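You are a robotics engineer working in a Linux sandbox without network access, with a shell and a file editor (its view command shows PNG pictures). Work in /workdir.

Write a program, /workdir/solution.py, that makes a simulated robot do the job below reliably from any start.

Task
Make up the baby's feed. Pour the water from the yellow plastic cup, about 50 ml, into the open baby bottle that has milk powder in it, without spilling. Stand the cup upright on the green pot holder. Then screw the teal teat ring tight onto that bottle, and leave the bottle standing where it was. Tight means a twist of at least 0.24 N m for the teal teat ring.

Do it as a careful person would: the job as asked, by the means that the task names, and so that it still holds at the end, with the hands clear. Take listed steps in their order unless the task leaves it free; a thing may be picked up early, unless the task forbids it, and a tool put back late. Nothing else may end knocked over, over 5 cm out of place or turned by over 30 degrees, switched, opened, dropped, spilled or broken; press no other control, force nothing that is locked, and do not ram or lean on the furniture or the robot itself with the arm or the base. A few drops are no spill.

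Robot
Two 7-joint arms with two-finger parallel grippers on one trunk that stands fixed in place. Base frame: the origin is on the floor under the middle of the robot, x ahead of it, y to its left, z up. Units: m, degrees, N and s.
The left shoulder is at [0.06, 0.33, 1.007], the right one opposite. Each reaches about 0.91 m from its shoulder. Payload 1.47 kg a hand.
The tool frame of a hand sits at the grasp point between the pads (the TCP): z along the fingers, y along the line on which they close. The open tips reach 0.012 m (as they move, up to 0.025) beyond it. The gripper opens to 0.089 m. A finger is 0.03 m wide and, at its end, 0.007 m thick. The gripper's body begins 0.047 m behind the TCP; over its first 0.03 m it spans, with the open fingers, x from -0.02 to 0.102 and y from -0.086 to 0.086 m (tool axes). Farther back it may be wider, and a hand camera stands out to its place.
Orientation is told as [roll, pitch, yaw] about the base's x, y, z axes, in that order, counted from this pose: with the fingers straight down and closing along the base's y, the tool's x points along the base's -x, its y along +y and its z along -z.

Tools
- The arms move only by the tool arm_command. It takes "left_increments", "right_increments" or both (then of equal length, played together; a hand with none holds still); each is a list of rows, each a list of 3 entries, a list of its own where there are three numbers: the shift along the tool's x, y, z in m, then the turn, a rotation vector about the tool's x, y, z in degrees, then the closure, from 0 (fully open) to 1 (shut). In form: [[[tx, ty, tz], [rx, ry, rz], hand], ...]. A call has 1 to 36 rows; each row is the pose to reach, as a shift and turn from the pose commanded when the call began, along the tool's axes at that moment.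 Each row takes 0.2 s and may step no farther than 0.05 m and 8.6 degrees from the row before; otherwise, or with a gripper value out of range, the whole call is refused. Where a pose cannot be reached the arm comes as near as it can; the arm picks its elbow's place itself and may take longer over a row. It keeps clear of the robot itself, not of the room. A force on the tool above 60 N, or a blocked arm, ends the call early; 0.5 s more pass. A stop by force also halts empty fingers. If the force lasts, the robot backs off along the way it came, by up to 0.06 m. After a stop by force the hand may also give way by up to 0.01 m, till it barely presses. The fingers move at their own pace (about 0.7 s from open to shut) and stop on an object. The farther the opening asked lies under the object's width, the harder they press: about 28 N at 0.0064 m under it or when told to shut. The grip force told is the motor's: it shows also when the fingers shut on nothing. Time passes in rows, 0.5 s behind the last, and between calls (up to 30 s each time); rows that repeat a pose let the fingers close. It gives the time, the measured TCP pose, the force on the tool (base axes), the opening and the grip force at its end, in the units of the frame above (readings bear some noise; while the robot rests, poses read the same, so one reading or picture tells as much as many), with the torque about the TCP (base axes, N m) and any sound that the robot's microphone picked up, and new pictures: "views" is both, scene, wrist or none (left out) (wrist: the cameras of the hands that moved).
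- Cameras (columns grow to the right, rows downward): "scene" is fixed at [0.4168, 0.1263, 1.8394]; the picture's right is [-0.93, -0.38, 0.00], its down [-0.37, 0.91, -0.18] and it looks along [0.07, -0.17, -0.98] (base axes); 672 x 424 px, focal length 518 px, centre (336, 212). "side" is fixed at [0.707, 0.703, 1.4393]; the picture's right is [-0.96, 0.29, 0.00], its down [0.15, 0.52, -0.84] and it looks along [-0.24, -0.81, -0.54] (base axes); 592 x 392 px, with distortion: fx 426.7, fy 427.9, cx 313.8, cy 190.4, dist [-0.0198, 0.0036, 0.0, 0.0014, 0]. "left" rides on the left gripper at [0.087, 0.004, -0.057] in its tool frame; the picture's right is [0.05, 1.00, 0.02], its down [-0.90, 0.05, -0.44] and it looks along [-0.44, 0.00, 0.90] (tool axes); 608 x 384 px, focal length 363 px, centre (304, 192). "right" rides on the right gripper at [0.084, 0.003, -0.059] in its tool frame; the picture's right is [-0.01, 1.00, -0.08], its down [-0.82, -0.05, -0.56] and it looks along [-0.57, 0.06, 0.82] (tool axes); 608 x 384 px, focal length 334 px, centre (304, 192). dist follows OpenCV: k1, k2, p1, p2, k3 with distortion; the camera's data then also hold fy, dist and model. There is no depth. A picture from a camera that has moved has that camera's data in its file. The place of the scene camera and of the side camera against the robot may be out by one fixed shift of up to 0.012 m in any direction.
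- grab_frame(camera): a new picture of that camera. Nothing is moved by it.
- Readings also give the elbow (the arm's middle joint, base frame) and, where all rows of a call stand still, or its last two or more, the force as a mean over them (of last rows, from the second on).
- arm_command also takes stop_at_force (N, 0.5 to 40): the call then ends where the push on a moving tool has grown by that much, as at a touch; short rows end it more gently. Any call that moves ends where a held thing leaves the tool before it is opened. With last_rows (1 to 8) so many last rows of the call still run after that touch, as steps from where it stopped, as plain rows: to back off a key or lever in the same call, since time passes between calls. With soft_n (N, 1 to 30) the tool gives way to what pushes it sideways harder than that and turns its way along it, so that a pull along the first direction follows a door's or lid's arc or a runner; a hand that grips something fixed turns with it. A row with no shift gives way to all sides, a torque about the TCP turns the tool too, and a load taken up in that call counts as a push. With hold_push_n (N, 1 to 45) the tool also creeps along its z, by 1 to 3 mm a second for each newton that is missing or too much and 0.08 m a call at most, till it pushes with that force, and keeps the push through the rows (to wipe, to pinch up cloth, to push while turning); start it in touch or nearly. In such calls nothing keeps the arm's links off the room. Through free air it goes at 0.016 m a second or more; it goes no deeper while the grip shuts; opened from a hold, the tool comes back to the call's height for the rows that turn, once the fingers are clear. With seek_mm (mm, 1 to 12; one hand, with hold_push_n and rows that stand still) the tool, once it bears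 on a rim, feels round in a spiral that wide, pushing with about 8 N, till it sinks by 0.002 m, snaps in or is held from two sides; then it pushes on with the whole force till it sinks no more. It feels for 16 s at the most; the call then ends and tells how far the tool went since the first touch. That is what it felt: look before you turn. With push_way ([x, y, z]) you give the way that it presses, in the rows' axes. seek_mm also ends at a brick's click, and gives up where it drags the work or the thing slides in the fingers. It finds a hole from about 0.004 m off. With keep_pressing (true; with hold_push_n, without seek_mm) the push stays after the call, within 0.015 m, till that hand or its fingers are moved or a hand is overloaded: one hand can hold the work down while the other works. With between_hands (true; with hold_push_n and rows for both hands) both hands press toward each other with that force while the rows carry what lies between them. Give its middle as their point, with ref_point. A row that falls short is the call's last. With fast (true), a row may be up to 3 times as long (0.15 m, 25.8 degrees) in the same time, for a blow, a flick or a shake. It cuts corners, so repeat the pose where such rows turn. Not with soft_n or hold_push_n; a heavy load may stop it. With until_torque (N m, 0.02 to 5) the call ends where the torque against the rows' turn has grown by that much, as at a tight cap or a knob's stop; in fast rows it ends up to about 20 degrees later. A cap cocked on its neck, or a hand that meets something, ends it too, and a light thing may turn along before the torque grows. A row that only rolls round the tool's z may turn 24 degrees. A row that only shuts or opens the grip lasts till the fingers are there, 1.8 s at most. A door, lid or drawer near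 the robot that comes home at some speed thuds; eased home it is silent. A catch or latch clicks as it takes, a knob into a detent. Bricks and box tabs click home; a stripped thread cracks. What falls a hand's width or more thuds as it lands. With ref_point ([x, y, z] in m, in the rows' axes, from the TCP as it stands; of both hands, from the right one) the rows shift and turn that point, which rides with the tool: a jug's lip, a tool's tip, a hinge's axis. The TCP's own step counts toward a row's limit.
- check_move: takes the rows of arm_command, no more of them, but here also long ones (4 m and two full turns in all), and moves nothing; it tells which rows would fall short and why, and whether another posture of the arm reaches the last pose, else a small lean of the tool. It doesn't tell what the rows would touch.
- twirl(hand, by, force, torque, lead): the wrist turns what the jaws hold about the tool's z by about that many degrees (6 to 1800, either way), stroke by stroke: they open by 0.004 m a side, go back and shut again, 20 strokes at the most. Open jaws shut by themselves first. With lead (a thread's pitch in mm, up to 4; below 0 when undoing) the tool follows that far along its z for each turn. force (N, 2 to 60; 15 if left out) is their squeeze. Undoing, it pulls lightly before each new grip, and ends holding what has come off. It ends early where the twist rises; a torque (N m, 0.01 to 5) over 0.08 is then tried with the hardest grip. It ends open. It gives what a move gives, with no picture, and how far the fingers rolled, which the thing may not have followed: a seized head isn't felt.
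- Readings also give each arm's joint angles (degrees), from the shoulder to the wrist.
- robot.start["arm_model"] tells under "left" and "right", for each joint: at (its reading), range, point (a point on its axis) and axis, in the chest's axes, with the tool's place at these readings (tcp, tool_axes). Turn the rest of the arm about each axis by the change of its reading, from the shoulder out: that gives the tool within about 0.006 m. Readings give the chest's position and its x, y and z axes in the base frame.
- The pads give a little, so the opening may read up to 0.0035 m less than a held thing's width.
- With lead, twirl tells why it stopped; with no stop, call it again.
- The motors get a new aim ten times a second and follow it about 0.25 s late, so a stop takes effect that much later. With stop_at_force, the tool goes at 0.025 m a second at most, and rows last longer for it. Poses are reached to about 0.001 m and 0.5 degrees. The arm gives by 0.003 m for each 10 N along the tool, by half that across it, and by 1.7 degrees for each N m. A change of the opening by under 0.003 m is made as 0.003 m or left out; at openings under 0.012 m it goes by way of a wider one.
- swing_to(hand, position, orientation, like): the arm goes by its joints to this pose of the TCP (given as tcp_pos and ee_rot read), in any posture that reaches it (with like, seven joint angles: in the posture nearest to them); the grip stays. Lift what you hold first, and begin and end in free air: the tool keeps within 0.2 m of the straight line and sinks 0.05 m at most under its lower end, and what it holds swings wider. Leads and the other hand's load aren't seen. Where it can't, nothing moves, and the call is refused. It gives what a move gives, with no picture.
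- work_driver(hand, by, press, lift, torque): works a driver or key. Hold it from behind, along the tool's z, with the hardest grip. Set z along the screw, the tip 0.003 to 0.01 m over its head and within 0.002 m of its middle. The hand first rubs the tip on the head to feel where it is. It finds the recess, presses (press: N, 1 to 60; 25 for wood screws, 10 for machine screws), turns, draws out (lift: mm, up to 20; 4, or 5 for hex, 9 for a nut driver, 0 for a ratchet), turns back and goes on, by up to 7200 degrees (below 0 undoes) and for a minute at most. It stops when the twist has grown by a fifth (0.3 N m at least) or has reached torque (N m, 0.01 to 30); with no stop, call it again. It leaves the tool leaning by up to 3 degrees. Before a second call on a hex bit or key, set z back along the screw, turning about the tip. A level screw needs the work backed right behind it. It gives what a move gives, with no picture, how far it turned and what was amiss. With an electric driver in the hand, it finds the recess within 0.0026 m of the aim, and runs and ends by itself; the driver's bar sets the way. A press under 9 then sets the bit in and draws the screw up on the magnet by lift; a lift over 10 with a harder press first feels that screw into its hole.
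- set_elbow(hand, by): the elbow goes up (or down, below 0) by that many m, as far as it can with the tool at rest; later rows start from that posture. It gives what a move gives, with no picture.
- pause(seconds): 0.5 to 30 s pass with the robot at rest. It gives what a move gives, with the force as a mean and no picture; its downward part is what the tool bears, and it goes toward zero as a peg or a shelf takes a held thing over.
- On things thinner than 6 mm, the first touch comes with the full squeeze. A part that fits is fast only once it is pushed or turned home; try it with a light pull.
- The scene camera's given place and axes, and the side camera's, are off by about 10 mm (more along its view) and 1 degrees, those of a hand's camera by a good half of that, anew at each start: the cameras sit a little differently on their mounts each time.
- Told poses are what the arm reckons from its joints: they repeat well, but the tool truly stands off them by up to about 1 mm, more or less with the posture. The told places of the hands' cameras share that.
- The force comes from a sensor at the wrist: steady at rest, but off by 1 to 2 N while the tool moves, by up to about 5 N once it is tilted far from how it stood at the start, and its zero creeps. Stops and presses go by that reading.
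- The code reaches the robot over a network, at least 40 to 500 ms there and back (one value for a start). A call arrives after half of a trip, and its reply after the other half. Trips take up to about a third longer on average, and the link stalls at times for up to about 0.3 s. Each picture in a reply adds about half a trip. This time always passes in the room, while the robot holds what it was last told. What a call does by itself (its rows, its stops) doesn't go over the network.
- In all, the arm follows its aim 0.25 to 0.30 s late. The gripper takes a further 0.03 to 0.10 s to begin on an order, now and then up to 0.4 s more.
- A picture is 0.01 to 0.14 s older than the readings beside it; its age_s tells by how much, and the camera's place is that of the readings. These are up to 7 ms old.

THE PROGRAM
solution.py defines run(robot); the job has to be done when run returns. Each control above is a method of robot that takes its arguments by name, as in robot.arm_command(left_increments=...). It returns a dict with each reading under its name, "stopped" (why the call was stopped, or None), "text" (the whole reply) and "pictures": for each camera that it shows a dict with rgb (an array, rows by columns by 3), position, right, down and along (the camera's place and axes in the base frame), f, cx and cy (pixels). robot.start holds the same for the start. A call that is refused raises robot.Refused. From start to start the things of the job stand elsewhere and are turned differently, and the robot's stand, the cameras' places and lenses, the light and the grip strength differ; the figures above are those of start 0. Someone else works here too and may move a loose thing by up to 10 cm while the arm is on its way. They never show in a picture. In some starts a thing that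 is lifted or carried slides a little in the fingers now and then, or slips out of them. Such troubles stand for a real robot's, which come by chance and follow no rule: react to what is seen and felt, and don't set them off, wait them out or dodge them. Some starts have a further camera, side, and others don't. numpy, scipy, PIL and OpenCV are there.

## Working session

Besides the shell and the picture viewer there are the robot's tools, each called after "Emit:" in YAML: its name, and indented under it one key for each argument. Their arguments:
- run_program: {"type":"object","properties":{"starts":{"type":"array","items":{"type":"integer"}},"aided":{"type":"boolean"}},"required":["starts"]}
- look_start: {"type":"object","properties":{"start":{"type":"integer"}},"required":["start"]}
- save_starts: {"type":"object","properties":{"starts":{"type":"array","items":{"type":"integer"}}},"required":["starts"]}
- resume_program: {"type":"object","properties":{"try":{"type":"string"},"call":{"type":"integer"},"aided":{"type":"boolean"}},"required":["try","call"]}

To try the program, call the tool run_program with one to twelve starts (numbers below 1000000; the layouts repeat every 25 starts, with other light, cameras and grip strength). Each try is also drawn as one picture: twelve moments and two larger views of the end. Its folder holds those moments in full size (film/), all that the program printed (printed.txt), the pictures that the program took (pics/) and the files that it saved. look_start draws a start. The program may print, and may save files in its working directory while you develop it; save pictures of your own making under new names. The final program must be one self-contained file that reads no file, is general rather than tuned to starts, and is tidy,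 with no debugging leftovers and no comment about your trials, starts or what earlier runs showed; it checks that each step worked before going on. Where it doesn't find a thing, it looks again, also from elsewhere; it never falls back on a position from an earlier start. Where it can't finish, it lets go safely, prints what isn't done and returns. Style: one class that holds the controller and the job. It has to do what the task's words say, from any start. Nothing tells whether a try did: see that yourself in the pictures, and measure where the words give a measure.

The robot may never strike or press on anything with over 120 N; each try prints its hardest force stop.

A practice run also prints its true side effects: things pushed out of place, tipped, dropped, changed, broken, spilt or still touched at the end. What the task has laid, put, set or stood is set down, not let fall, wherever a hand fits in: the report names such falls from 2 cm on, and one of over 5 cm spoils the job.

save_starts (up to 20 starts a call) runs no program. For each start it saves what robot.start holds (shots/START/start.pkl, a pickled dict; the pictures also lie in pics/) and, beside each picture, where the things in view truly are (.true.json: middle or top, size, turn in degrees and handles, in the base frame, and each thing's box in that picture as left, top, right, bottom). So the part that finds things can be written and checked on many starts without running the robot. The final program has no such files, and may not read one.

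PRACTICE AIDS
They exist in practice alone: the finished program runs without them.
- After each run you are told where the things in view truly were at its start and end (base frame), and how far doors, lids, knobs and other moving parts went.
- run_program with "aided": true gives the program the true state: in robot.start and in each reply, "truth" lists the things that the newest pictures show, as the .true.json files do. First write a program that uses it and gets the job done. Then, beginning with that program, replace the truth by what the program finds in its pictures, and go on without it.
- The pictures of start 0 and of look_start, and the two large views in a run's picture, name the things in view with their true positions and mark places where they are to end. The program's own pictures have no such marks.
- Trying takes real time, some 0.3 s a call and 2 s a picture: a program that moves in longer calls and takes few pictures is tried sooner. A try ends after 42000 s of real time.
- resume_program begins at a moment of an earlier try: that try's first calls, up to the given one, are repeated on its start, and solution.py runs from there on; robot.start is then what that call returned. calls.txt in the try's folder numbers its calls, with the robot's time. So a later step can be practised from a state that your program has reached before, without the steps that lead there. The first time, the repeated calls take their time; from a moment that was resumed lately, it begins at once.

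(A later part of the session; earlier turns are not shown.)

```bash
cd /workdir; sed -n 1,250p dev/src/e_job.py
```

```text
    # ---------------------------------------------------------------- looking

    def sweep(self, hand, middle, offset):
        """Pictures of the counter round the work from one hand, taken high over it."""
        views, inward = [], INWARD[hand]
        toward = min(inward * self.polar(hand, middle)[0], 48) + offset
        for bearing, reach, height, turn, dip in SURVEY:
            bearing += toward
            x, y, _ = self.shoulder(hand) + reach * along(inward * bearing)
            pose = np.array([x, y, height, inward * (bearing + turn), 0, dip])
            try:
                self.swing(hand, self.inverse(hand, np.radians([bearing, 0, 0, 90, 0, 60, -turn]), pose, 30)[0][0], 180)
            except self.robot.Refused:
                continue
            views.append(self.look(hand, overview=True))
        self.swing(hand, PARKED, 180)
        return views

    def survey(self):
        """With both hands empty, find the things and the obstacles; each time from somewhat other places."""
        for hand in HANDS:
            self.swing(hand, PARKED, 180)
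        views = [self.look("scene", overview=True)]
        seen = [self.fit_mat(views), *self.marks(views, "ring", self.top, 1)]
        seen = [place for place in seen if place is not None] or [np.array([np.mean(MAP_X), 0, 0])]
        offset = self.random.uniform(-12, 4) if self.surveys else 0
        self.surveys += 1
        for hand in HANDS:
            views += self.sweep(hand, np.mean(seen, 0), offset)
        self.calibrate(views)
        self.capped = self.tight or self.poured and self.find_capped(views) is not None
        self.ring_turn *= self.capped
        needed, self.place, self.lying = ["mat", "cup", "bottle"] + ([] if self.tight else ["ring"]), {}, {}
        for name in needed:
            place = self.find(views, name)
            if place is not None:
                self.place[name] = place
        self.map_obstacles(views, np.mean(seen, 0))
        if needed - self.place.keys():
            raise RuntimeError("not found: " + ", ".join(sorted(needed - self.place.keys())))
        if not self.bottle_shifted:
            self.home = self.place["bottle"]

    def check(self, views, name, tolerance=0.012):
        """Take over where fresh views show a thing, unless it has gone from its place."""
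        place = self.refit(views, name, self.place[name])
        if place is None or distance(place, self.place[name]) > tolerance:
            raise RuntimeError(f"the {name} is not where it was expected")
        self.place[name] = place

    def ways_to_watch(self, hand, target):
        """Postures from which this hand's camera sees a point past the other arm."""
        other = OTHER[hand]
        bearing = self.polar(hand, target)[0]
        options = np.array(list(itertools.product(range(-60, 61, 20), (40, 55, 70), (0.3, 0.4, 0.5, 0.65))))
        eyes = np.array([target - far * axes_of([0, 0, 0, bearing + turn, 0, slope])[:, 2]
                         for turn, slope, far in options])
        poses = np.c_[eyes, bearing + options[:, 0], np.zeros(len(eyes)), options[:, 1] - 22]
        poses[:, :3] -= axes_of(poses) @ CAMERA_ON_HAND
        seeds = [[INWARD[hand] * self.polar(hand, eye)[0], 0, 0, 100, 0, 30, 0] for eye in eyes]
        postures, costs = self.trace(hand, self.inverse(hand, np.radians(seeds), poses, 25)[0], poses[:, None], OPEN)
        costs[self.clearance(hand, postures, OPEN) < 0.06] = np.inf
        sight = np.linspace(target, eyes, 30)[2:]
        centres, radii = self.body(other, self.posture(other), self.width(other), self.held.get(other))
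        gaps = (cdist(sight.reshape(-1, 3), centres[0]) - radii).min(1).reshape(sight.shape[:2]).min(0)
        costs += 100 * np.maximum(0, 0.04 - gaps) + 3 * options[:, 2]
        costs += 0.2 * (postures[:, [2, 4, 6]] ** 2).sum(1) + 3 * np.maximum(0, -postures[:, 5])
        return self.ranked(costs, posture=postures)

    def watch(self, hand, name):
        """Find a thing again with the free hand and the scene camera. True if it is still at its place."""
        before, views = self.place[name], [self.look("scene")]
        place = None
        for way in self.ways_to_watch(hand, before + (name == "bottle") * LIP_HEIGHT * UP)[:12:4]:
            self.travel(hand, way.posture)
            views.append(self.look(hand, overview=True))
            place = self.refit(views, name, before)
            place = self.find(views, name) if place is None else place
            if place is not None:
                break
        self.travel(hand, PARKED)
        if place is None:
            raise RuntimeError(f"the {name} is out of sight")
        self.place[name] = place
        return distance(place, before) < 0.01

    def measure_cup(self, hand):
        """See how the cup sits in the fingers. Gives the view."""
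        load, view = self.held[hand], self.look(hand)
        pivot = load.foot @ upright(load.dip)

        def stance(values):
            axis = upright(load.dip + values[3])
            return load.foot + pivot * (axis - upright(load.dip)) + values[:3], axis

        self.update_load(hand, [view], stance, (0.01, 0.001, 0.01, 5))
        return view

    def water_share(self, hand):
        """See how the cup sits in the fingers. Gives the share of its inside that water turns from yellow to grey."""
        view, load, pose = self.measure_cup(hand), self.held[hand], self.measured(hand)
        radius, height = OUTLINE["cup"][1]
        mouth = self.circles([(0.85 * radius, height)], foot_of(pose, load), axes_of(pose) @ upright(load.dip))
        inside = self.covered(view, mouth) > 0
        saturation = np.float32(view["hsv"][..., 1])
        return opened(inside & (saturation < 0.7 * np.percentile(saturation[inside], 70)), 6).sum() / inside.sum()

    def measure_ring(self, hand):
        """See how the ring sits in the fingers, from this hand and from the one at the bottle. Gives the views."""
        load, views = self.held[hand], [self.look(side, overview=True) for side in (hand, OTHER[hand])]
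        self.update_load(hand, views, lambda values: (load.foot + values[:3], upright(load.dip + values[3])),
                         (0.004, 0.001, 0.003, 0.7))
        if abs(load.dip - 90) < 3:
            load.dip = 90
        return views

    def update_load(self, hand, views, stance, priors):
        """Fit how the load sits; once it has clearly slid, without holding it to where it sat before."""
        def in_room(values):
            foot, axis = stance(values)
            return pose[:3] + axes_of(pose) @ foot, axes_of(pose) @ axis

        load, pose = self.held[hand], self.measured(hand)
        for freedom in (1, 3, 3):
            loosened = np.multiply(priors, (freedom, 1, freedom, 1))
            values, _ = self.fit_outline(views, load.name, in_room, loosened)
            if values is None:
                values, _ = self.fit_outline(views[:1], load.name, in_room, loosened)
            if values is None:
                raise RuntimeError(f"the {load.name} is not seen in the {hand} hand")
            load.foot, load.dip = stance(values)[0], load.dip + values[3]
            if np.linalg.norm(values[:3]) < 0.002:
                break

    # ---------------------------------------------------------------- handling

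    @staticmethod
    def first(ways, purpose):
        if not ways or ways[0] is None:
            raise RuntimeError("there is no clear way to " + purpose)
        return ways[0]

    def state(self, hand):
        """Pose, posture and load of a hand that carries something, as plans begin with them."""
        pose, bearing = self.aim[hand].copy(), self.polar(hand, self.aim[hand])[0]
        pose[3] = bearing + wrap(pose[3] - bearing)
        return pose, self.posture(hand), self.held[hand]

    def grasp(self, way):
        hand, name = way.hand, way.load.name
        self.travel(hand, way.entry)
        self.grip(hand, APPROACH_OPENING[name])
        if np.isinf(self.trace(hand, self.posture(hand), [way.path], self.opening[hand], ignore=[name])[1][0]):
            raise RuntimeError(f"the {hand} arm cannot go on to the {name} from this posture")
        (hover, back, end), planned, views = way.path, self.place[name], []
        for waypoints in ([hover, (hover + back) / 2], [back]):
            self.move(hand, waypoints)
            views.append(self.look(hand))
            self.check(views[-1:], name)
        self.check(views, name)
        end = shifted(end, self.place[name] - planned)
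        self.astride[hand] = name
        if self.move(hand, self.retreat(hand, end)[1::-1], 0.06, stop_at_force=8):
            raise RuntimeError(f"the {hand} hand touched something on its way to the {name}")
        self.squeeze(hand, name)

    def pick(self, way):
        self.grasp(way)
        del self.astride[way.hand]
        self.held[way.hand] = way.load
        self.bottle_shifted |= way.load.name == "bottle"
        self.capped &= way.load.name != "ring"
        self.lying.pop(way.load.name, None)

    def release(self, hand):
        """Open the fingers and draw them back. Gives a view of what they let go, taken on the way out."""
        self.grip(hand, APPROACH_OPENING[self.astride[hand]])
        _, back, hover = self.retreat(hand, self.aim[hand])
        self.move(hand, [back], 0.08)
        del self.astride[hand]
        view = self.look(hand)
        self.move(hand, [hover])
        return view

    def carry(self, hand, path):
        self.move(hand, path, 0.15, 30)

    def bring_over(self, hand, foot):
        name = self.held[hand].name
        path = self.first(self.ways_to_stand(hand, *self.state(hand), foot), f"put the {name} down").path
        self.carry(hand, path)
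        if name == "bottle":
            self.bottle_turn += path[-1, 3] - path[0, 3]

    def set_down(self, hand, foot):
        """Lower the load on a place under it, let go, and see that it stands there."""
        load = self.held[hand]
        if load.name == "cup":
            self.measure_cup(hand)
        end = standing_pose(load, foot, self.aim[hand][3])
        self.move(hand, [shifted(end, 0.025 * UP)], 0.1)
        self.touch_down(hand, end[2])
        self.astride[hand], self.place[load.name] = self.held.pop(hand).name, foot
        self.check([self.release(hand)], load.name, 0.025)

    def shift(self, name, foot):
        way = self.first([self.plan_shift(name, foot)], "move the " + name)
        self.pick(way)
        self.bring_over(way.hand, foot)
        self.set_down(way.hand, foot)
        self.travel(way.hand, PARKED)

    def clear_hands(self):
        """Put down what is carried, let go of what is held, and park the arms."""
        for hand in sorted(HANDS, key=lambda hand: -self.aim[hand][2]):
            if hand in self.held:
                self.put_aside(hand)
            elif hand in self.astride:
                self.release(hand)
            elif self.aim[hand][2] < self.top + HOVER - 0.01:
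                ahead = shifted(self.aim[hand], STAND_OFF * axes_of(self.aim[hand])[:, 2])
                self.move(hand, self.retreat(hand, ahead)[2:])
            self.travel(hand, PARKED)

    def put_aside(self, hand):
        load = self.held[hand]
        spots = [self.place["mat"]] if load.name == "cup" and self.poured else []
        for spot in itertools.chain(spots, itertools.islice(self.free_spots(load.name), 12)):
            if self.ways_to_stand(hand, *self.state(hand), spot):
                self.bring_over(hand, spot)
                return self.set_down(hand, spot)
        raise RuntimeError(f"there is no place to put the {load.name}")

    # ---------------------------------------------------------------- the job

    def make_handy(self, pouring, capping):
        """Bring the bottle to where the hands can work on it, unless they can where it is. True if they now can."""
        def cost_at(spot):
            cup = self.place["mat" if pouring else "cup"]
            cost = self.cost_if(self.plan_capping, bottle=spot, cup=cup) if capping else 0
            return cost + (self.cost_if(self.plan_pouring, bottle=spot) if pouring and np.isfinite(cost) else 0)

        cost_now = cost_at(self.place["bottle"])
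        spot = self.handier_spot("bottle", cost_at, cost_now)
        if spot is not None:
            self.shift("bottle", spot)
        return spot is not None or np.isfinite(cost_now)

    def bring_near(self, name):
        """Stand a thing upright on a free and handy spot. If the bottle is in the way, that is shifted first."""
```

```bash
cd /workdir; sed -n 250,480p dev/src/e_job.py
```

```text
        """Stand a thing upright on a free and handy spot. If the bottle is in the way, that is shifted first."""
        def cost_at(bottle):
            spot = self.first([spot for spot in self.free_spots(name) if distance(spot, bottle) > 0.12], "make room")
            return self.cost_if(lambda: self.plan_shift(name, spot), bottle=bottle)

        spot = self.handier_spot(name, lambda spot: 0, np.inf)
        if spot is None:
            self.shift("bottle", self.first([self.handier_spot("bottle", cost_at, np.inf)], "get at the " + name))
            spot = self.handier_spot(name, lambda spot: 0, np.inf)
        self.shift(name, self.first([spot], "move the " + name))

    def pour(self):
        if "cup" in self.lying:
            raise RuntimeError("the cup has fallen over with its water")
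        if not self.make_handy(True, True) and not self.make_handy(True, False):
            self.bring_near("cup")
            self.make_handy(True, False)
        grasp = self.first([self.plan_pouring()], "pour")
        hand = grasp.hand
        self.pick(grasp)
        for _ in range(3):
            way = self.first(self.ways_to_pour(hand, *self.state(hand)), "pour")
            self.carry(hand, way.path)
            if self.watch(OTHER[hand], "bottle"):
                return self.empty_cup(hand, way.option)
        raise RuntimeError("the bottle does not stay at its place")

    def tilt_to(self, hand, option, tilt, rate):
        """Tilt the cup about its lip, evenly at so many degrees a second but for the first and the last rows."""
        load, now = self.held[hand], abs(self.aim[hand][4])
        self.move(hand, [self.pouring_pose(load, *option, now)], 0.04, 10)
        ramp = np.array([0.15, 0.5, 0.85])
        shares = np.cumsum(np.r_[ramp, np.ones(max(0, round(abs(tilt - now) / rate / ROW_SECONDS) - 3)), ramp[::-1]])
        tilts = now + (tilt - now) * shares / shares[-1]
        self.follow(hand, [self.pouring_pose(load, *option, tilt) for tilt in tilts])

    def drain(self, hand, option):
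        """Pour in one even stream, let the cup drip, and tilt it back. Gives the water's share that is then seen."""
        self.tilt_to(hand, option, FULL_TILT, POURING_RATE)
        self.readings = self.robot.pause(seconds=3)
        self.tilt_to(hand, option, FLOW_TILT, 20)
        return self.water_share(hand)

    def empty_cup(self, hand, option):
        """Aim the lip while the water still stays in, then pour. Grey that a second tilt leaves is just a wet film."""
        try:
            self.measure_cup(hand)
            self.tilt_to(hand, option, 45, 12)
            self.measure_cup(hand)
            self.tilt_to(hand, option, FLOW_TILT, 6)
            empty = max(0.03, self.water_share(hand) / 2)
            after = self.drain(hand, option)
            self.poured = after < empty or not empty < self.drain(hand, option) < after - 0.03
        finally:
            if hand in self.held:
                self.tilt_to(hand, option, 0, 20)
        self.measure_cup(hand)
        if not self.poured:
            raise RuntimeError("water is still running out of the cup")

    def stand_cup(self):
        if not self.holder("cup"):
            if self.plan_shift("cup", self.place["mat"]) is None:
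                self.bring_near("cup")
            self.pick(self.first([self.plan_shift("cup", self.place["mat"])], "move the cup"))
        hand = self.holder("cup")
        for _ in range(3):
            self.bring_over(hand, self.place["mat"])
            if self.watch(OTHER[hand], "mat"):
                break
        self.set_down(hand, self.place["mat"])
        self.travel(hand, PARKED)

    def cap(self):
        if not self.capped and ("ring" in self.lying or not self.make_handy(False, True)):
            self.bring_near("ring")
            self.make_handy(False, True)
        hold = self.first([self.plan_capping()], "screw the ring on")
        holder, hand, heading = hold.hand, OTHER[hold.hand], hold.path[-1, 3]
        self.grasp(hold)
        grasp = self.first(self.ways_to_fetch_ring(hand, heading), "fetch the ring")
        if self.ring_turn > 0:
            self.grasp(grasp)
        else:
            self.pick(grasp)
            self.carry(hand, self.first(self.ways_to_cap(hand, *self.state(hand), heading), "bring the ring").path)
            heading = self.aim[hand][3]
            self.seat(hand)
        self.screw(hand, heading)
        self.release(hand)
        self.travel(hand, PARKED)
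        self.check([self.release(holder)], "bottle")
        self.travel(holder, PARKED)

    def find_neck(self, hand, heading):
        """The held bottle's foot in all three axes, from its lip as both hands' cameras show it past the ring."""
        load, near = self.held[hand], self.place["bottle"]
        self.measure_ring(hand)
        self.move(hand, [standing_pose(load, near + RING_HOVER * UP, heading)], 0.05)
        views = self.measure_ring(hand)
        for view in views:
            view["clear"] *= 1 - self.covered(view, self.circles(PAINTED["ring"], foot_of(self.aim[hand], load)))
        fits = [self.fit_bottle(views, near + rise * UP, 0.005) for rise in np.linspace(-0.002, 0.003, 11)]
        return max(fits + [(near, 0.45)], key=lambda fit: fit[1])[0]

    def seat(self, hand):
        """Lower the ring over the neck till it rests on the thread, feeling for it where it lands on the lip."""
        def height():
            return foot_of(self.aim[hand], load)[2] - self.top

        load, heading = self.held[hand], self.aim[hand][3]
        foot = self.find_neck(hand, heading)
        for offset in (0, -0.003, 0.003):
            over = standing_pose(load, foot + offset * along(heading) + (LIP_HEIGHT + 0.012) * UP, heading)
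            self.move(hand, [over], 0.05)
            self.touch_down(hand, over[2] - 0.012, beyond=0.016)
            touched = height()
            if touched > RING_SEATED + 0.0035:
                self.follow(hand, [self.aim[hand]] * 3, hold_push_n=TOUCH_FORCE, seek_mm=5)
                self.aim[hand] = self.measured(hand)
            sunk = touched - height() > 0.005
            self.measure_ring(hand)
            if height() < RING_SEATED + 0.0045 + 0.003 * sunk and abs(load.dip - over[5]) < 6:
                self.place["ring"] = np.r_[(foot_of(self.aim[hand], load) + foot)[:2] / 2, self.top + height()]
                self.astride[hand], self.capped = self.held.pop(hand).name, True
                return
            self.move(hand, [shifted(self.aim[hand], 0.02 * UP)], 0.05)
            self.measure_ring(hand)
        raise RuntimeError("the ring does not go down over the neck")

    def twist(self, hand):
        self.readings = self.robot.pause(seconds=0.5)
        return self.readings[hand + "_ft_torque"][2]

    def regrip_ring(self, hand, heading):
        """Let the ring go, turn the hand to a heading and take the ring again. Gives the twist read without it."""
        self.grip(hand, RING_LOOSE)
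        pose = np.r_[self.place["ring"] + STROKE_HEIGHT * UP, heading, 0, 90]
        self.move(hand, [pose], spin=40)
        slack = self.twist(hand)
        if distance(self.measured(hand), pose) > 0.0015:  # a pose read under load is not the one commanded
            self.aim[hand] = self.measured(hand)
            self.move(hand, [pose])
        self.squeeze(hand, "ring")
        return slack

    def turn_ring(self, hand, angle, step, **options):
        """Turn the ring down its thread, or up by an angle below zero. True if it resisted as the options ask."""
        start = self.aim[hand]
        sinking = THREAD_LEAD / 360 * (angle < 0 or self.place["ring"][2] > self.top + RING_HOME)
        end = start - angle * np.array([0, 0, sinking, 1, 0, 0])
        resisted = self.follow(hand, np.linspace(start, end, round(abs(angle) / step) + 1)[1:], **options)
        turned = wrap(start[3] - self.aim[hand][3])
        self.ring_turn += turned
        self.place["ring"] = self.place["ring"] - turned * sinking * UP
        return resisted

    def screw(self, hand, heading):
        """Turn the ring down, stroke by stroke, till it resists with the wanted twist."""
        straining = 0
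        while not self.tight:
            if self.ring_turn > MOST_TURN:
                raise RuntimeError("the ring does not come tight")
            slack, stroke_end = self.regrip_ring(hand, heading + STROKE / 2), self.ring_turn + STROKE
            resisted = self.turn_ring(hand, STROKE, 5, until_torque=LEAST_TORQUE)
            while resisted and self.ring_turn < stroke_end + 3 and not self.tight:
                self.turn_ring(hand, 3, 1.5)
                twist = self.twist(hand) - slack
                straining = straining + 3 if twist > LEAST_TORQUE else 0
                if twist > TIGHT_TORQUE and self.ring_turn < LEAST_TURN:
                    self.unscrew(hand, heading)
                    raise RuntimeError("the ring jammed high on the thread")
                self.tight = self.ring_turn >= LEAST_TURN and (twist > TIGHT_TORQUE or straining > 30)
        del self.place["ring"]
        print(f"The ring is tight at {twist:.2f} N m after {self.ring_turn:.0f} degrees.")

    def unscrew(self, hand, heading):
        while self.ring_turn > 0:
            self.regrip_ring(hand, heading - STROKE / 2)
            self.turn_ring(hand, -STROKE, 5)
        self.ring_turn = 0.0

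    def stands_at(self, name, foot, tolerance):
        return not self.holder(name) and name not in self.lying and distance(self.place[name], foot) < tolerance

    def work(self):
        """Do, in order, the steps that are still open."""
        self.survey()
        if not self.poured:
            self.pour()
        if not self.stands_at("cup", self.place["mat"], 0.04):
            self.cup_stood = False
            self.stand_cup()
        self.cup_stood = True
        if not self.tight:
            self.cap()
        self.return_bottle()

    def return_bottle(self):
        for _ in range(3):
            if not self.bottle_shifted or self.stands_at("bottle", self.home, 0.01):
                self.bottle_shifted = False
                return
            self.shift("bottle", self.home)
        raise RuntimeError("the bottle is not back at its place")

    def succeeds(self, step):
        try:
            step()
        except (RuntimeError, ValueError, LookupError, ArithmeticError, cv2.error, self.robot.Refused) as trouble:
            print("Trouble:", trouble)
            return False
        return True

    def run(self):
        for step in [self.work] * ATTEMPTS + [self.return_bottle]:
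            if self.succeeds(step):
                break
            if self.distances is not None and not any(self.succeeds(self.clear_hands) for _ in range(ATTEMPTS)):
                break
        steps = {"pouring the water": self.poured, "standing the cup on the pot holder": self.cup_stood,
                 "screwing the ring tight": self.tight, "putting the bottle back": not self.bottle_shifted,
                 "letting go": not self.held and not self.astride}
        undone = [step for step, done in steps.items() if not done]
        print("Not done: " + ", ".join(undone) if undone else "The feed is made up.")


def run(robot):
    FeedMaker(robot).run()
```

```bash
cd /workdir; ls runs | tail -12; ls runs/044_6005* ; for s in 6000 6002 6005 6007; do echo == $s; cat runs/044*${s}*/printed.txt | tail -25 | cut -c1-220; done
```

```text
043_start2049
043_start5018
043_start5022
044_start6000
044_start6001
044_start6002
044_start6003
044_start6004
044_start6005
044_start6006
044_start6007
044_start6008
== 6000
The ring is tight at 0.44 N m after 791 degrees.
The feed is made up.
== 6002
The ring is tight at 0.45 N m after 791 degrees.
The feed is made up.
== 6005
The ring is tight at 0.70 N m after 797 degrees.
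The feed is made up.
== 6007
The ring is tight at 0.42 N m after 792 degrees.
The feed is made up.ls: cannot access 'runs/044_6005*': No such file or directory
```

```bash
cd /workdir; cat dev/recorder.py
```

```text
import pickle, traceback, time, functools
np.set_printoptions(precision=1, suppress=True, linewidth=250)
NAMES={'cup':'plastic cup','bottle':'baby bottle','ring':'teal teat ring','jar':'milk powder jar','mat':'pot holder'}
class Spy:
    def __init__(s,robot): s.robot=robot; s.start=robot.start; s.Refused=robot.Refused; s.T={}; s.shots=[]; s.last=robot.start; s.out=open('log.txt','w'); s.raw=open('raw.txt','w')
    def log(s,*a): print('%.0f'%s.last['time_s'],*a,file=s.out,flush=True); print('#',*a,file=s.raw)
    def __getattr__(s,n):
        def call(**k):
            try: r=getattr(s.robot,n)(**k)
            except s.Refused as e: s.log('REFUSED',n,e,k.get('hand'),np.array(k.get('like',[])),s.last.get(str(k.get('hand'))+'_joint angles')); raise
            s.n=getattr(s,'count',0)+1; s.count=s.n
            for t in r.get('truth') or []: s.T[t['name']]=t
            if n=='grab_frame':
                p=dict(r['pictures'][k['camera']]); p.update(cam=k['camera'],truth=r.get('truth'),read={a:b for a,b in s.last.items() if a not in('pictures','truth','text','arm_model')},tag=[x.name for x in traceback.extract_stack() if x.name not in('call','look','w','run','work','<listcomp>','<module>')][-3:]); s.shots.append(p)
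            else:
                s.last=r; h=k.get('hand') or next((a.split('_')[0] for a in k if a.endswith('increments')),s.h); s.h=h
                print(s.n,r['time_s'],n[:5],h[0],*[r[h+x] for x in('_tcp_pos','_ee_rot','_force','_ft_torque','_grip_width','_grasp_force')],np.array(r[h+'_joint angles']).astype(int),r['stopped'] or '',file=s.raw,flush=True)
                extra={a:b for a,b in r.items() if not a.startswith(('left','right','chest','text','truth','pictures','time_s','stopped'))}
                if extra: s.log('EXTRA',extra)
                if n=='swing_to' and np.abs(np.array(k['like'])-r[h+'_joint angles']).max()>15: s.log('SWING OFF',h,np.array(k['like']),r[h+'_joint angles'])
            return r
        return call
    count=0; h='left'
def run(robot):
    global ATTEMPTS
    spy=Spy(robot); f=FeedMaker(spy); f.quality=0; t0=time.time()
    def err(n,p): return None if p is None or NAMES[n] not in spy.T else (p[:2]-spy.T[NAMES[n]]['centre'][:2])*1e3
    def hook(name,after=None,before=None):
        g=getattr(f,name)
        def w(*a,**k):
            if before: spy.log(name,'call',spy.count,'pic',len(spy.shots),*before(*a))
            r=g(*a,**k)
            if after and not (name=='find' and r is not None): spy.log(' ',name,*after(r,*a))
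            return r
        setattr(f,name,w)
    def mapped(r,*a):
        if f.surveys==1:
            pickle.dump((f.top,f.mount),open('cal.pkl','wb')); pickle.dump((f.place,f.distances.astype(np.float16),f.from_edge),open('map.pkl','wb')); pickle.dump((spy.T,{k:v for k,v in robot.start.items() if k!='pictures'}),open('truth.pkl','wb'))
        return ['top %.4f'%f.top,spy.T and spy.T['milk powder jar']['foot_top_z'][0],*[x for n,p in f.place.items() for x in(n,(p[:2]*1e3).astype(int),err(n,p))]]
    def loaded(r,h,*a):
        L=f.held[h]; P=f.measured(h); t=spy.T.get(NAMES[L.name]); ax=axes_of(P)@upright(L.dip)
        return [L.name,L.foot*1e3,'dip%.1f q%.1f w%.1f'%(L.dip,f.quality,f.width(h)*1e3)]+([] if not t else ['err',(foot_of(P,L)+ax*t['size'][2]/2-t['centre'])*1e3,'tilt %.1f/%s'%(np.degrees(np.arccos(ax[2])),t['tilt'])])
    hook('map_obstacles',mapped); hook('update_load',loaded)
    hook('refit',lambda r,v,n,near:[n,'pic',len(spy.shots)-1,None if r is None else (r-near)[:2]*1e3,'err',err(n,r),'q%.2f'%f.quality])
    hook('grasp',lambda r,w:['w%.1f'%(f.width(w.hand)*1e3)],lambda w:[w.load.name,w.hand,'%.1f'%w.cost,w.path[-1,3:],np.degrees(w.posture).astype(int)])
    hook('shift',None,lambda n,p,*a:[n,p*1e3]); hook('empty_cup',None,lambda h,o:[np.array(o)*[1,1,100]]); hook('seat',None,lambda *a:[])
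    hook('touch_down',lambda r,h,z,*a:['%.1f'%((f.aim[h][2]-z)*1e3)]); hook('screw',lambda r,*a:[f.readings[spy.h+'_ft_torque'],'%.0f'%f.ring_turn],lambda *a:[])
    hook('water_share',lambda r,h:['%.2f'%r]); hook('clear_hands',None,lambda:[]); hook('find',lambda r,v,n:[n,None] if r is None else [n])
    if 'experiment' in globals(): experiment(f,spy)
    try: f.run()
    except StopAsyncIteration: print('experiment over')
    finally:
        spy.log('end real %.0f'%(time.time()-t0)); pickle.dump(spy.shots,open('shots.pkl','wb'))
```

```bash
cd /workdir; cat runs/0[34]*/printed.txt | grep "is tight" | awk '{print $6, $10}' | sort -n | awk '{printf "%s/%s ", $1,$2}'; echo; for s in 6000 6005; do echo == $s; grep -n " pause " runs/044_start$s/raw.txt | tail -14 | cut -c1-170; done
```

```text
0.41/787 0.41/790 0.41/790 0.41/790 0.41/791 0.41/792 0.41/793 0.41/793 0.41/794 0.41/794 0.41/794 0.41/796 0.41/863 0.42/786 0.42/788 0.42/789 0.42/790 0.42/790 0.42/790 0.42/790 0.42/790 0.42/790 0.42/791 0.42/791 0.42/791 0.42/791 0.42/792 0.42/793 0.42/796 0.42/796 0.43/785 0.43/790 0.43/790 0.43/791 0.43/791 0.43/791 0.43/791 0.43/791 0.43/791 0.43/791 0.43/793 0.43/793 0.43/793 0.43/794 0.43/810 0.44/790 0.44/790 0.44/790 0.44/791 0.44/791 0.44/791 0.44/791 0.44/791 0.44/791 0.44/792 0.44/793 0.44/793 0.44/794 0.44/794 0.44/810 0.45/790 0.45/791 0.45/791 0.45/791 0.45/792 0.45/793 0.45/793 0.45/793 0.45/793 0.45/794 0.45/803 0.46/794 0.48/797 0.49/796 0.57/798 0.70/797 
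== 6000
114:121 231.9 pause r [0.6197, -0.0293, 0.9636] [0.1, 0.0, -147.9] [0.0, 0.0, 0.1] [0.01, 0.0, 0.0] 0.0563 0.0 [17 35 15 69 -9 76  1] 
119:126 242.2 pause r [0.6196, -0.0295, 0.9629] [0.1, 0.0, -147.4] [0.2, 0.2, 0.1] [-0.02, 0.03, 0.01] 0.0563 0.1 [18 35 15 70 -9 76  0] 
124:131 252.7 pause r [0.6197, -0.0293, 0.9628] [0.1, 0.1, -147.5] [0.1, -0.2, 0.0] [0.03, 0.01, 0.0] 0.0563 0.1 [18 34 14 70 -8 75  0] 
129:136 263.1 pause r [0.6192, -0.0297, 0.9619] [0.0, -0.1, -147.5] [0.0, -0.2, -0.1] [0.03, -0.01, 0.0] 0.0563 0.1 [17 35 16 70 -9 76  0] 
134:141 273.6 pause r [0.619, -0.0296, 0.9615] [0.0, -0.1, -147.6] [0.0, 0.0, 0.1] [0.01, 0.01, 0.0] 0.0563 0.1 [17 35 15 70 -9 76  0] 
139:146 284.1 pause r [0.6194, -0.0297, 0.9607] [0.1, 0.0, -147.8] [0.0, -0.1, 0.0] [0.01, 0.0, 0.0] 0.0563 0.1 [18 35 15 70 -9 75  0] 
144:151 294.4 pause r [0.6194, -0.0294, 0.9601] [0.1, 0.0, -147.7] [0.1, 0.1, 0.0] [-0.02, 0.02, 0.0] 0.0563 0.0 [18 34 14 70 -8 75  0] 
149:156 304.9 pause r [0.6197, -0.0291, 0.9594] [-0.1, -0.2, -147.6] [0.2, -0.2, -0.2] [0.04, 0.03, 0.0] 0.0563 0.0 [17 35 16 70 -9 76  1] 
154:161 315.1 pause r [0.6197, -0.0296, 0.9588] [0.1, 0.0, -147.8] [-0.1, -0.1, -0.1] [0.01, 0.0, 0.0] 0.0563 0.0 [17 35 15 70 -9 75  1] 
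159:166 325.4 pause r [0.6197, -0.0291, 0.9582] [0.0, 0.0, -147.5] [0.2, -0.2, 0.0] [0.02, 0.03, 0.0] 0.0563 0.2 [18 35 15 70 -9 75  0] 
164:171 335.7 pause r [0.6192, -0.0294, 0.9576] [0.1, 0.0, -147.9] [0.2, -0.1, 0.1] [0.01, 0.04, 0.0] 0.0563 0.1 [18 34 14 71 -8 75  0] 
168:175 340.8 pause r [0.6192, -0.0298, 0.9577] [0.3, 0.0, -161.4] [0.0, -0.6, 0.0] [0.01, 0.03, 0.34] 0.0455 27.7 [20 34 12 70 -7 75 13] 
170:177 343.0 pause r [0.6192, -0.0298, 0.9577] [0.3, 0.0, -164.2] [0.0, -0.5, 0.1] [0.03, 0.01, 0.37] 0.0455 28.2 [20 34 11 70 -7 75 16] 
172:179 345.2 pause r [0.6192, -0.0298, 0.9577] [0.3, 0.0, -167.0] [0.0, -0.4, 0.2] [0.0, 0.03, 0.44] 0.0455 28.2 [20 34 11 70 -6 75 19] 
== 6005
126:133 277.5 pause r [0.52, -0.1522, 0.9592] [0.0, -0.1, -146.4] [0.1, 0.6, 0.1] [-0.08, 0.02, 0.01] 0.0565 0.1 [  8   5  13 112  -1  62 -11] 
131:138 288.2 pause r [0.5199, -0.1518, 0.9586] [0.0, -0.1, -146.3] [0.0, 0.2, -0.1] [-0.03, 0.02, 0.01] 0.0562 0.0 [  8   5  13 112  -1  62 -11] 
136:143 298.9 pause r [0.5202, -0.1519, 0.9583] [0.1, -0.1, -146.4] [0.0, 0.5, -0.1] [-0.06, 0.01, 0.01] 0.0562 0.1 [  8   5  12 112  -1  62 -11] 
141:148 309.7 pause r [0.5199, -0.1522, 0.9571] [0.1, 0.1, -146.5] [0.1, 0.4, 0.1] [-0.05, 0.02, 0.01] 0.0565 0.0 [  9   5  12 112  -1  62 -11] 
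146:153 320.4 pause r [0.5197, -0.1519, 0.9566] [0.0, 0.2, -146.6] [0.2, 0.6, 0.1] [-0.08, 0.04, 0.01] 0.0562 0.0 [  9   5  12 112  -1  62 -11] 
151:158 331.4 pause r [0.5202, -0.152, 0.9563] [0.0, -0.1, -146.6] [0.0, 0.2, 0.1] [-0.03, 0.01, 0.01] 0.0554 0.2 [  9   5  12 112  -1  62 -11] 
156:163 342.1 pause r [0.5202, -0.152, 0.9556] [0.0, -0.1, -146.6] [0.1, 0.5, 0.2] [-0.06, 0.03, 0.01] 0.0565 0.0 [  9   5  12 112  -1  62 -11] 
161:168 353.2 pause r [0.5202, -0.1523, 0.9548] [-0.1, 0.0, -146.4] [0.0, 0.0, 0.4] [0.01, 0.01, 0.0] 0.0562 0.1 [  9   5  12 112  -1  62 -11] 
166:173 363.9 pause r [0.5198, -0.1521, 0.9544] [0.3, 0.0, -146.4] [-0.1, 0.3, 0.3] [-0.04, -0.01, 0.01] 0.0554 0.1 [  9   5  12 113  -1  61 -11] 
170:177 369.2 pause r [0.5194, -0.152, 0.9545] [0.1, 0.0, -160.8] [-1.3, -0.4, 1.1] [0.01, -0.06, 0.37] 0.0457 28.5 [ 10   5  11 113  -1  61   2] 
172:179 371.6 pause r [0.5194, -0.1521, 0.9547] [0.1, 0.1, -163.8] [0.4, 0.1, 0.0] [-0.05, 0.03, 0.38] 0.0457 28.2 [ 10   5  11 113  -1  61   6] 
174:181 374.0 pause r [0.5193, -0.1521, 0.9546] [0.1, 0.0, -166.8] [-0.6, -0.1, 0.7] [-0.03, 0.06, 0.4] 0.0457 27.7 [ 10   5  11 113  -1  61   8] 
176:183 376.4 pause r [0.5193, -0.152, 0.9546] [0.1, 0.1, -169.6] [0.3, -0.1, 0.1] [-0.02, 0.07, 0.39] 0.0457 27.6 [ 10   5  11 113  -1  61  11] 
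178:185 378.9 pause r [0.5193, -0.152, 0.9546] [0.1, 0.0, -172.0] [-0.8, -1.1, 1.3] [0.0, 0.12, 0.71] 0.0457 27.9 [ 10   5  11 113  -1  61  14] 
```

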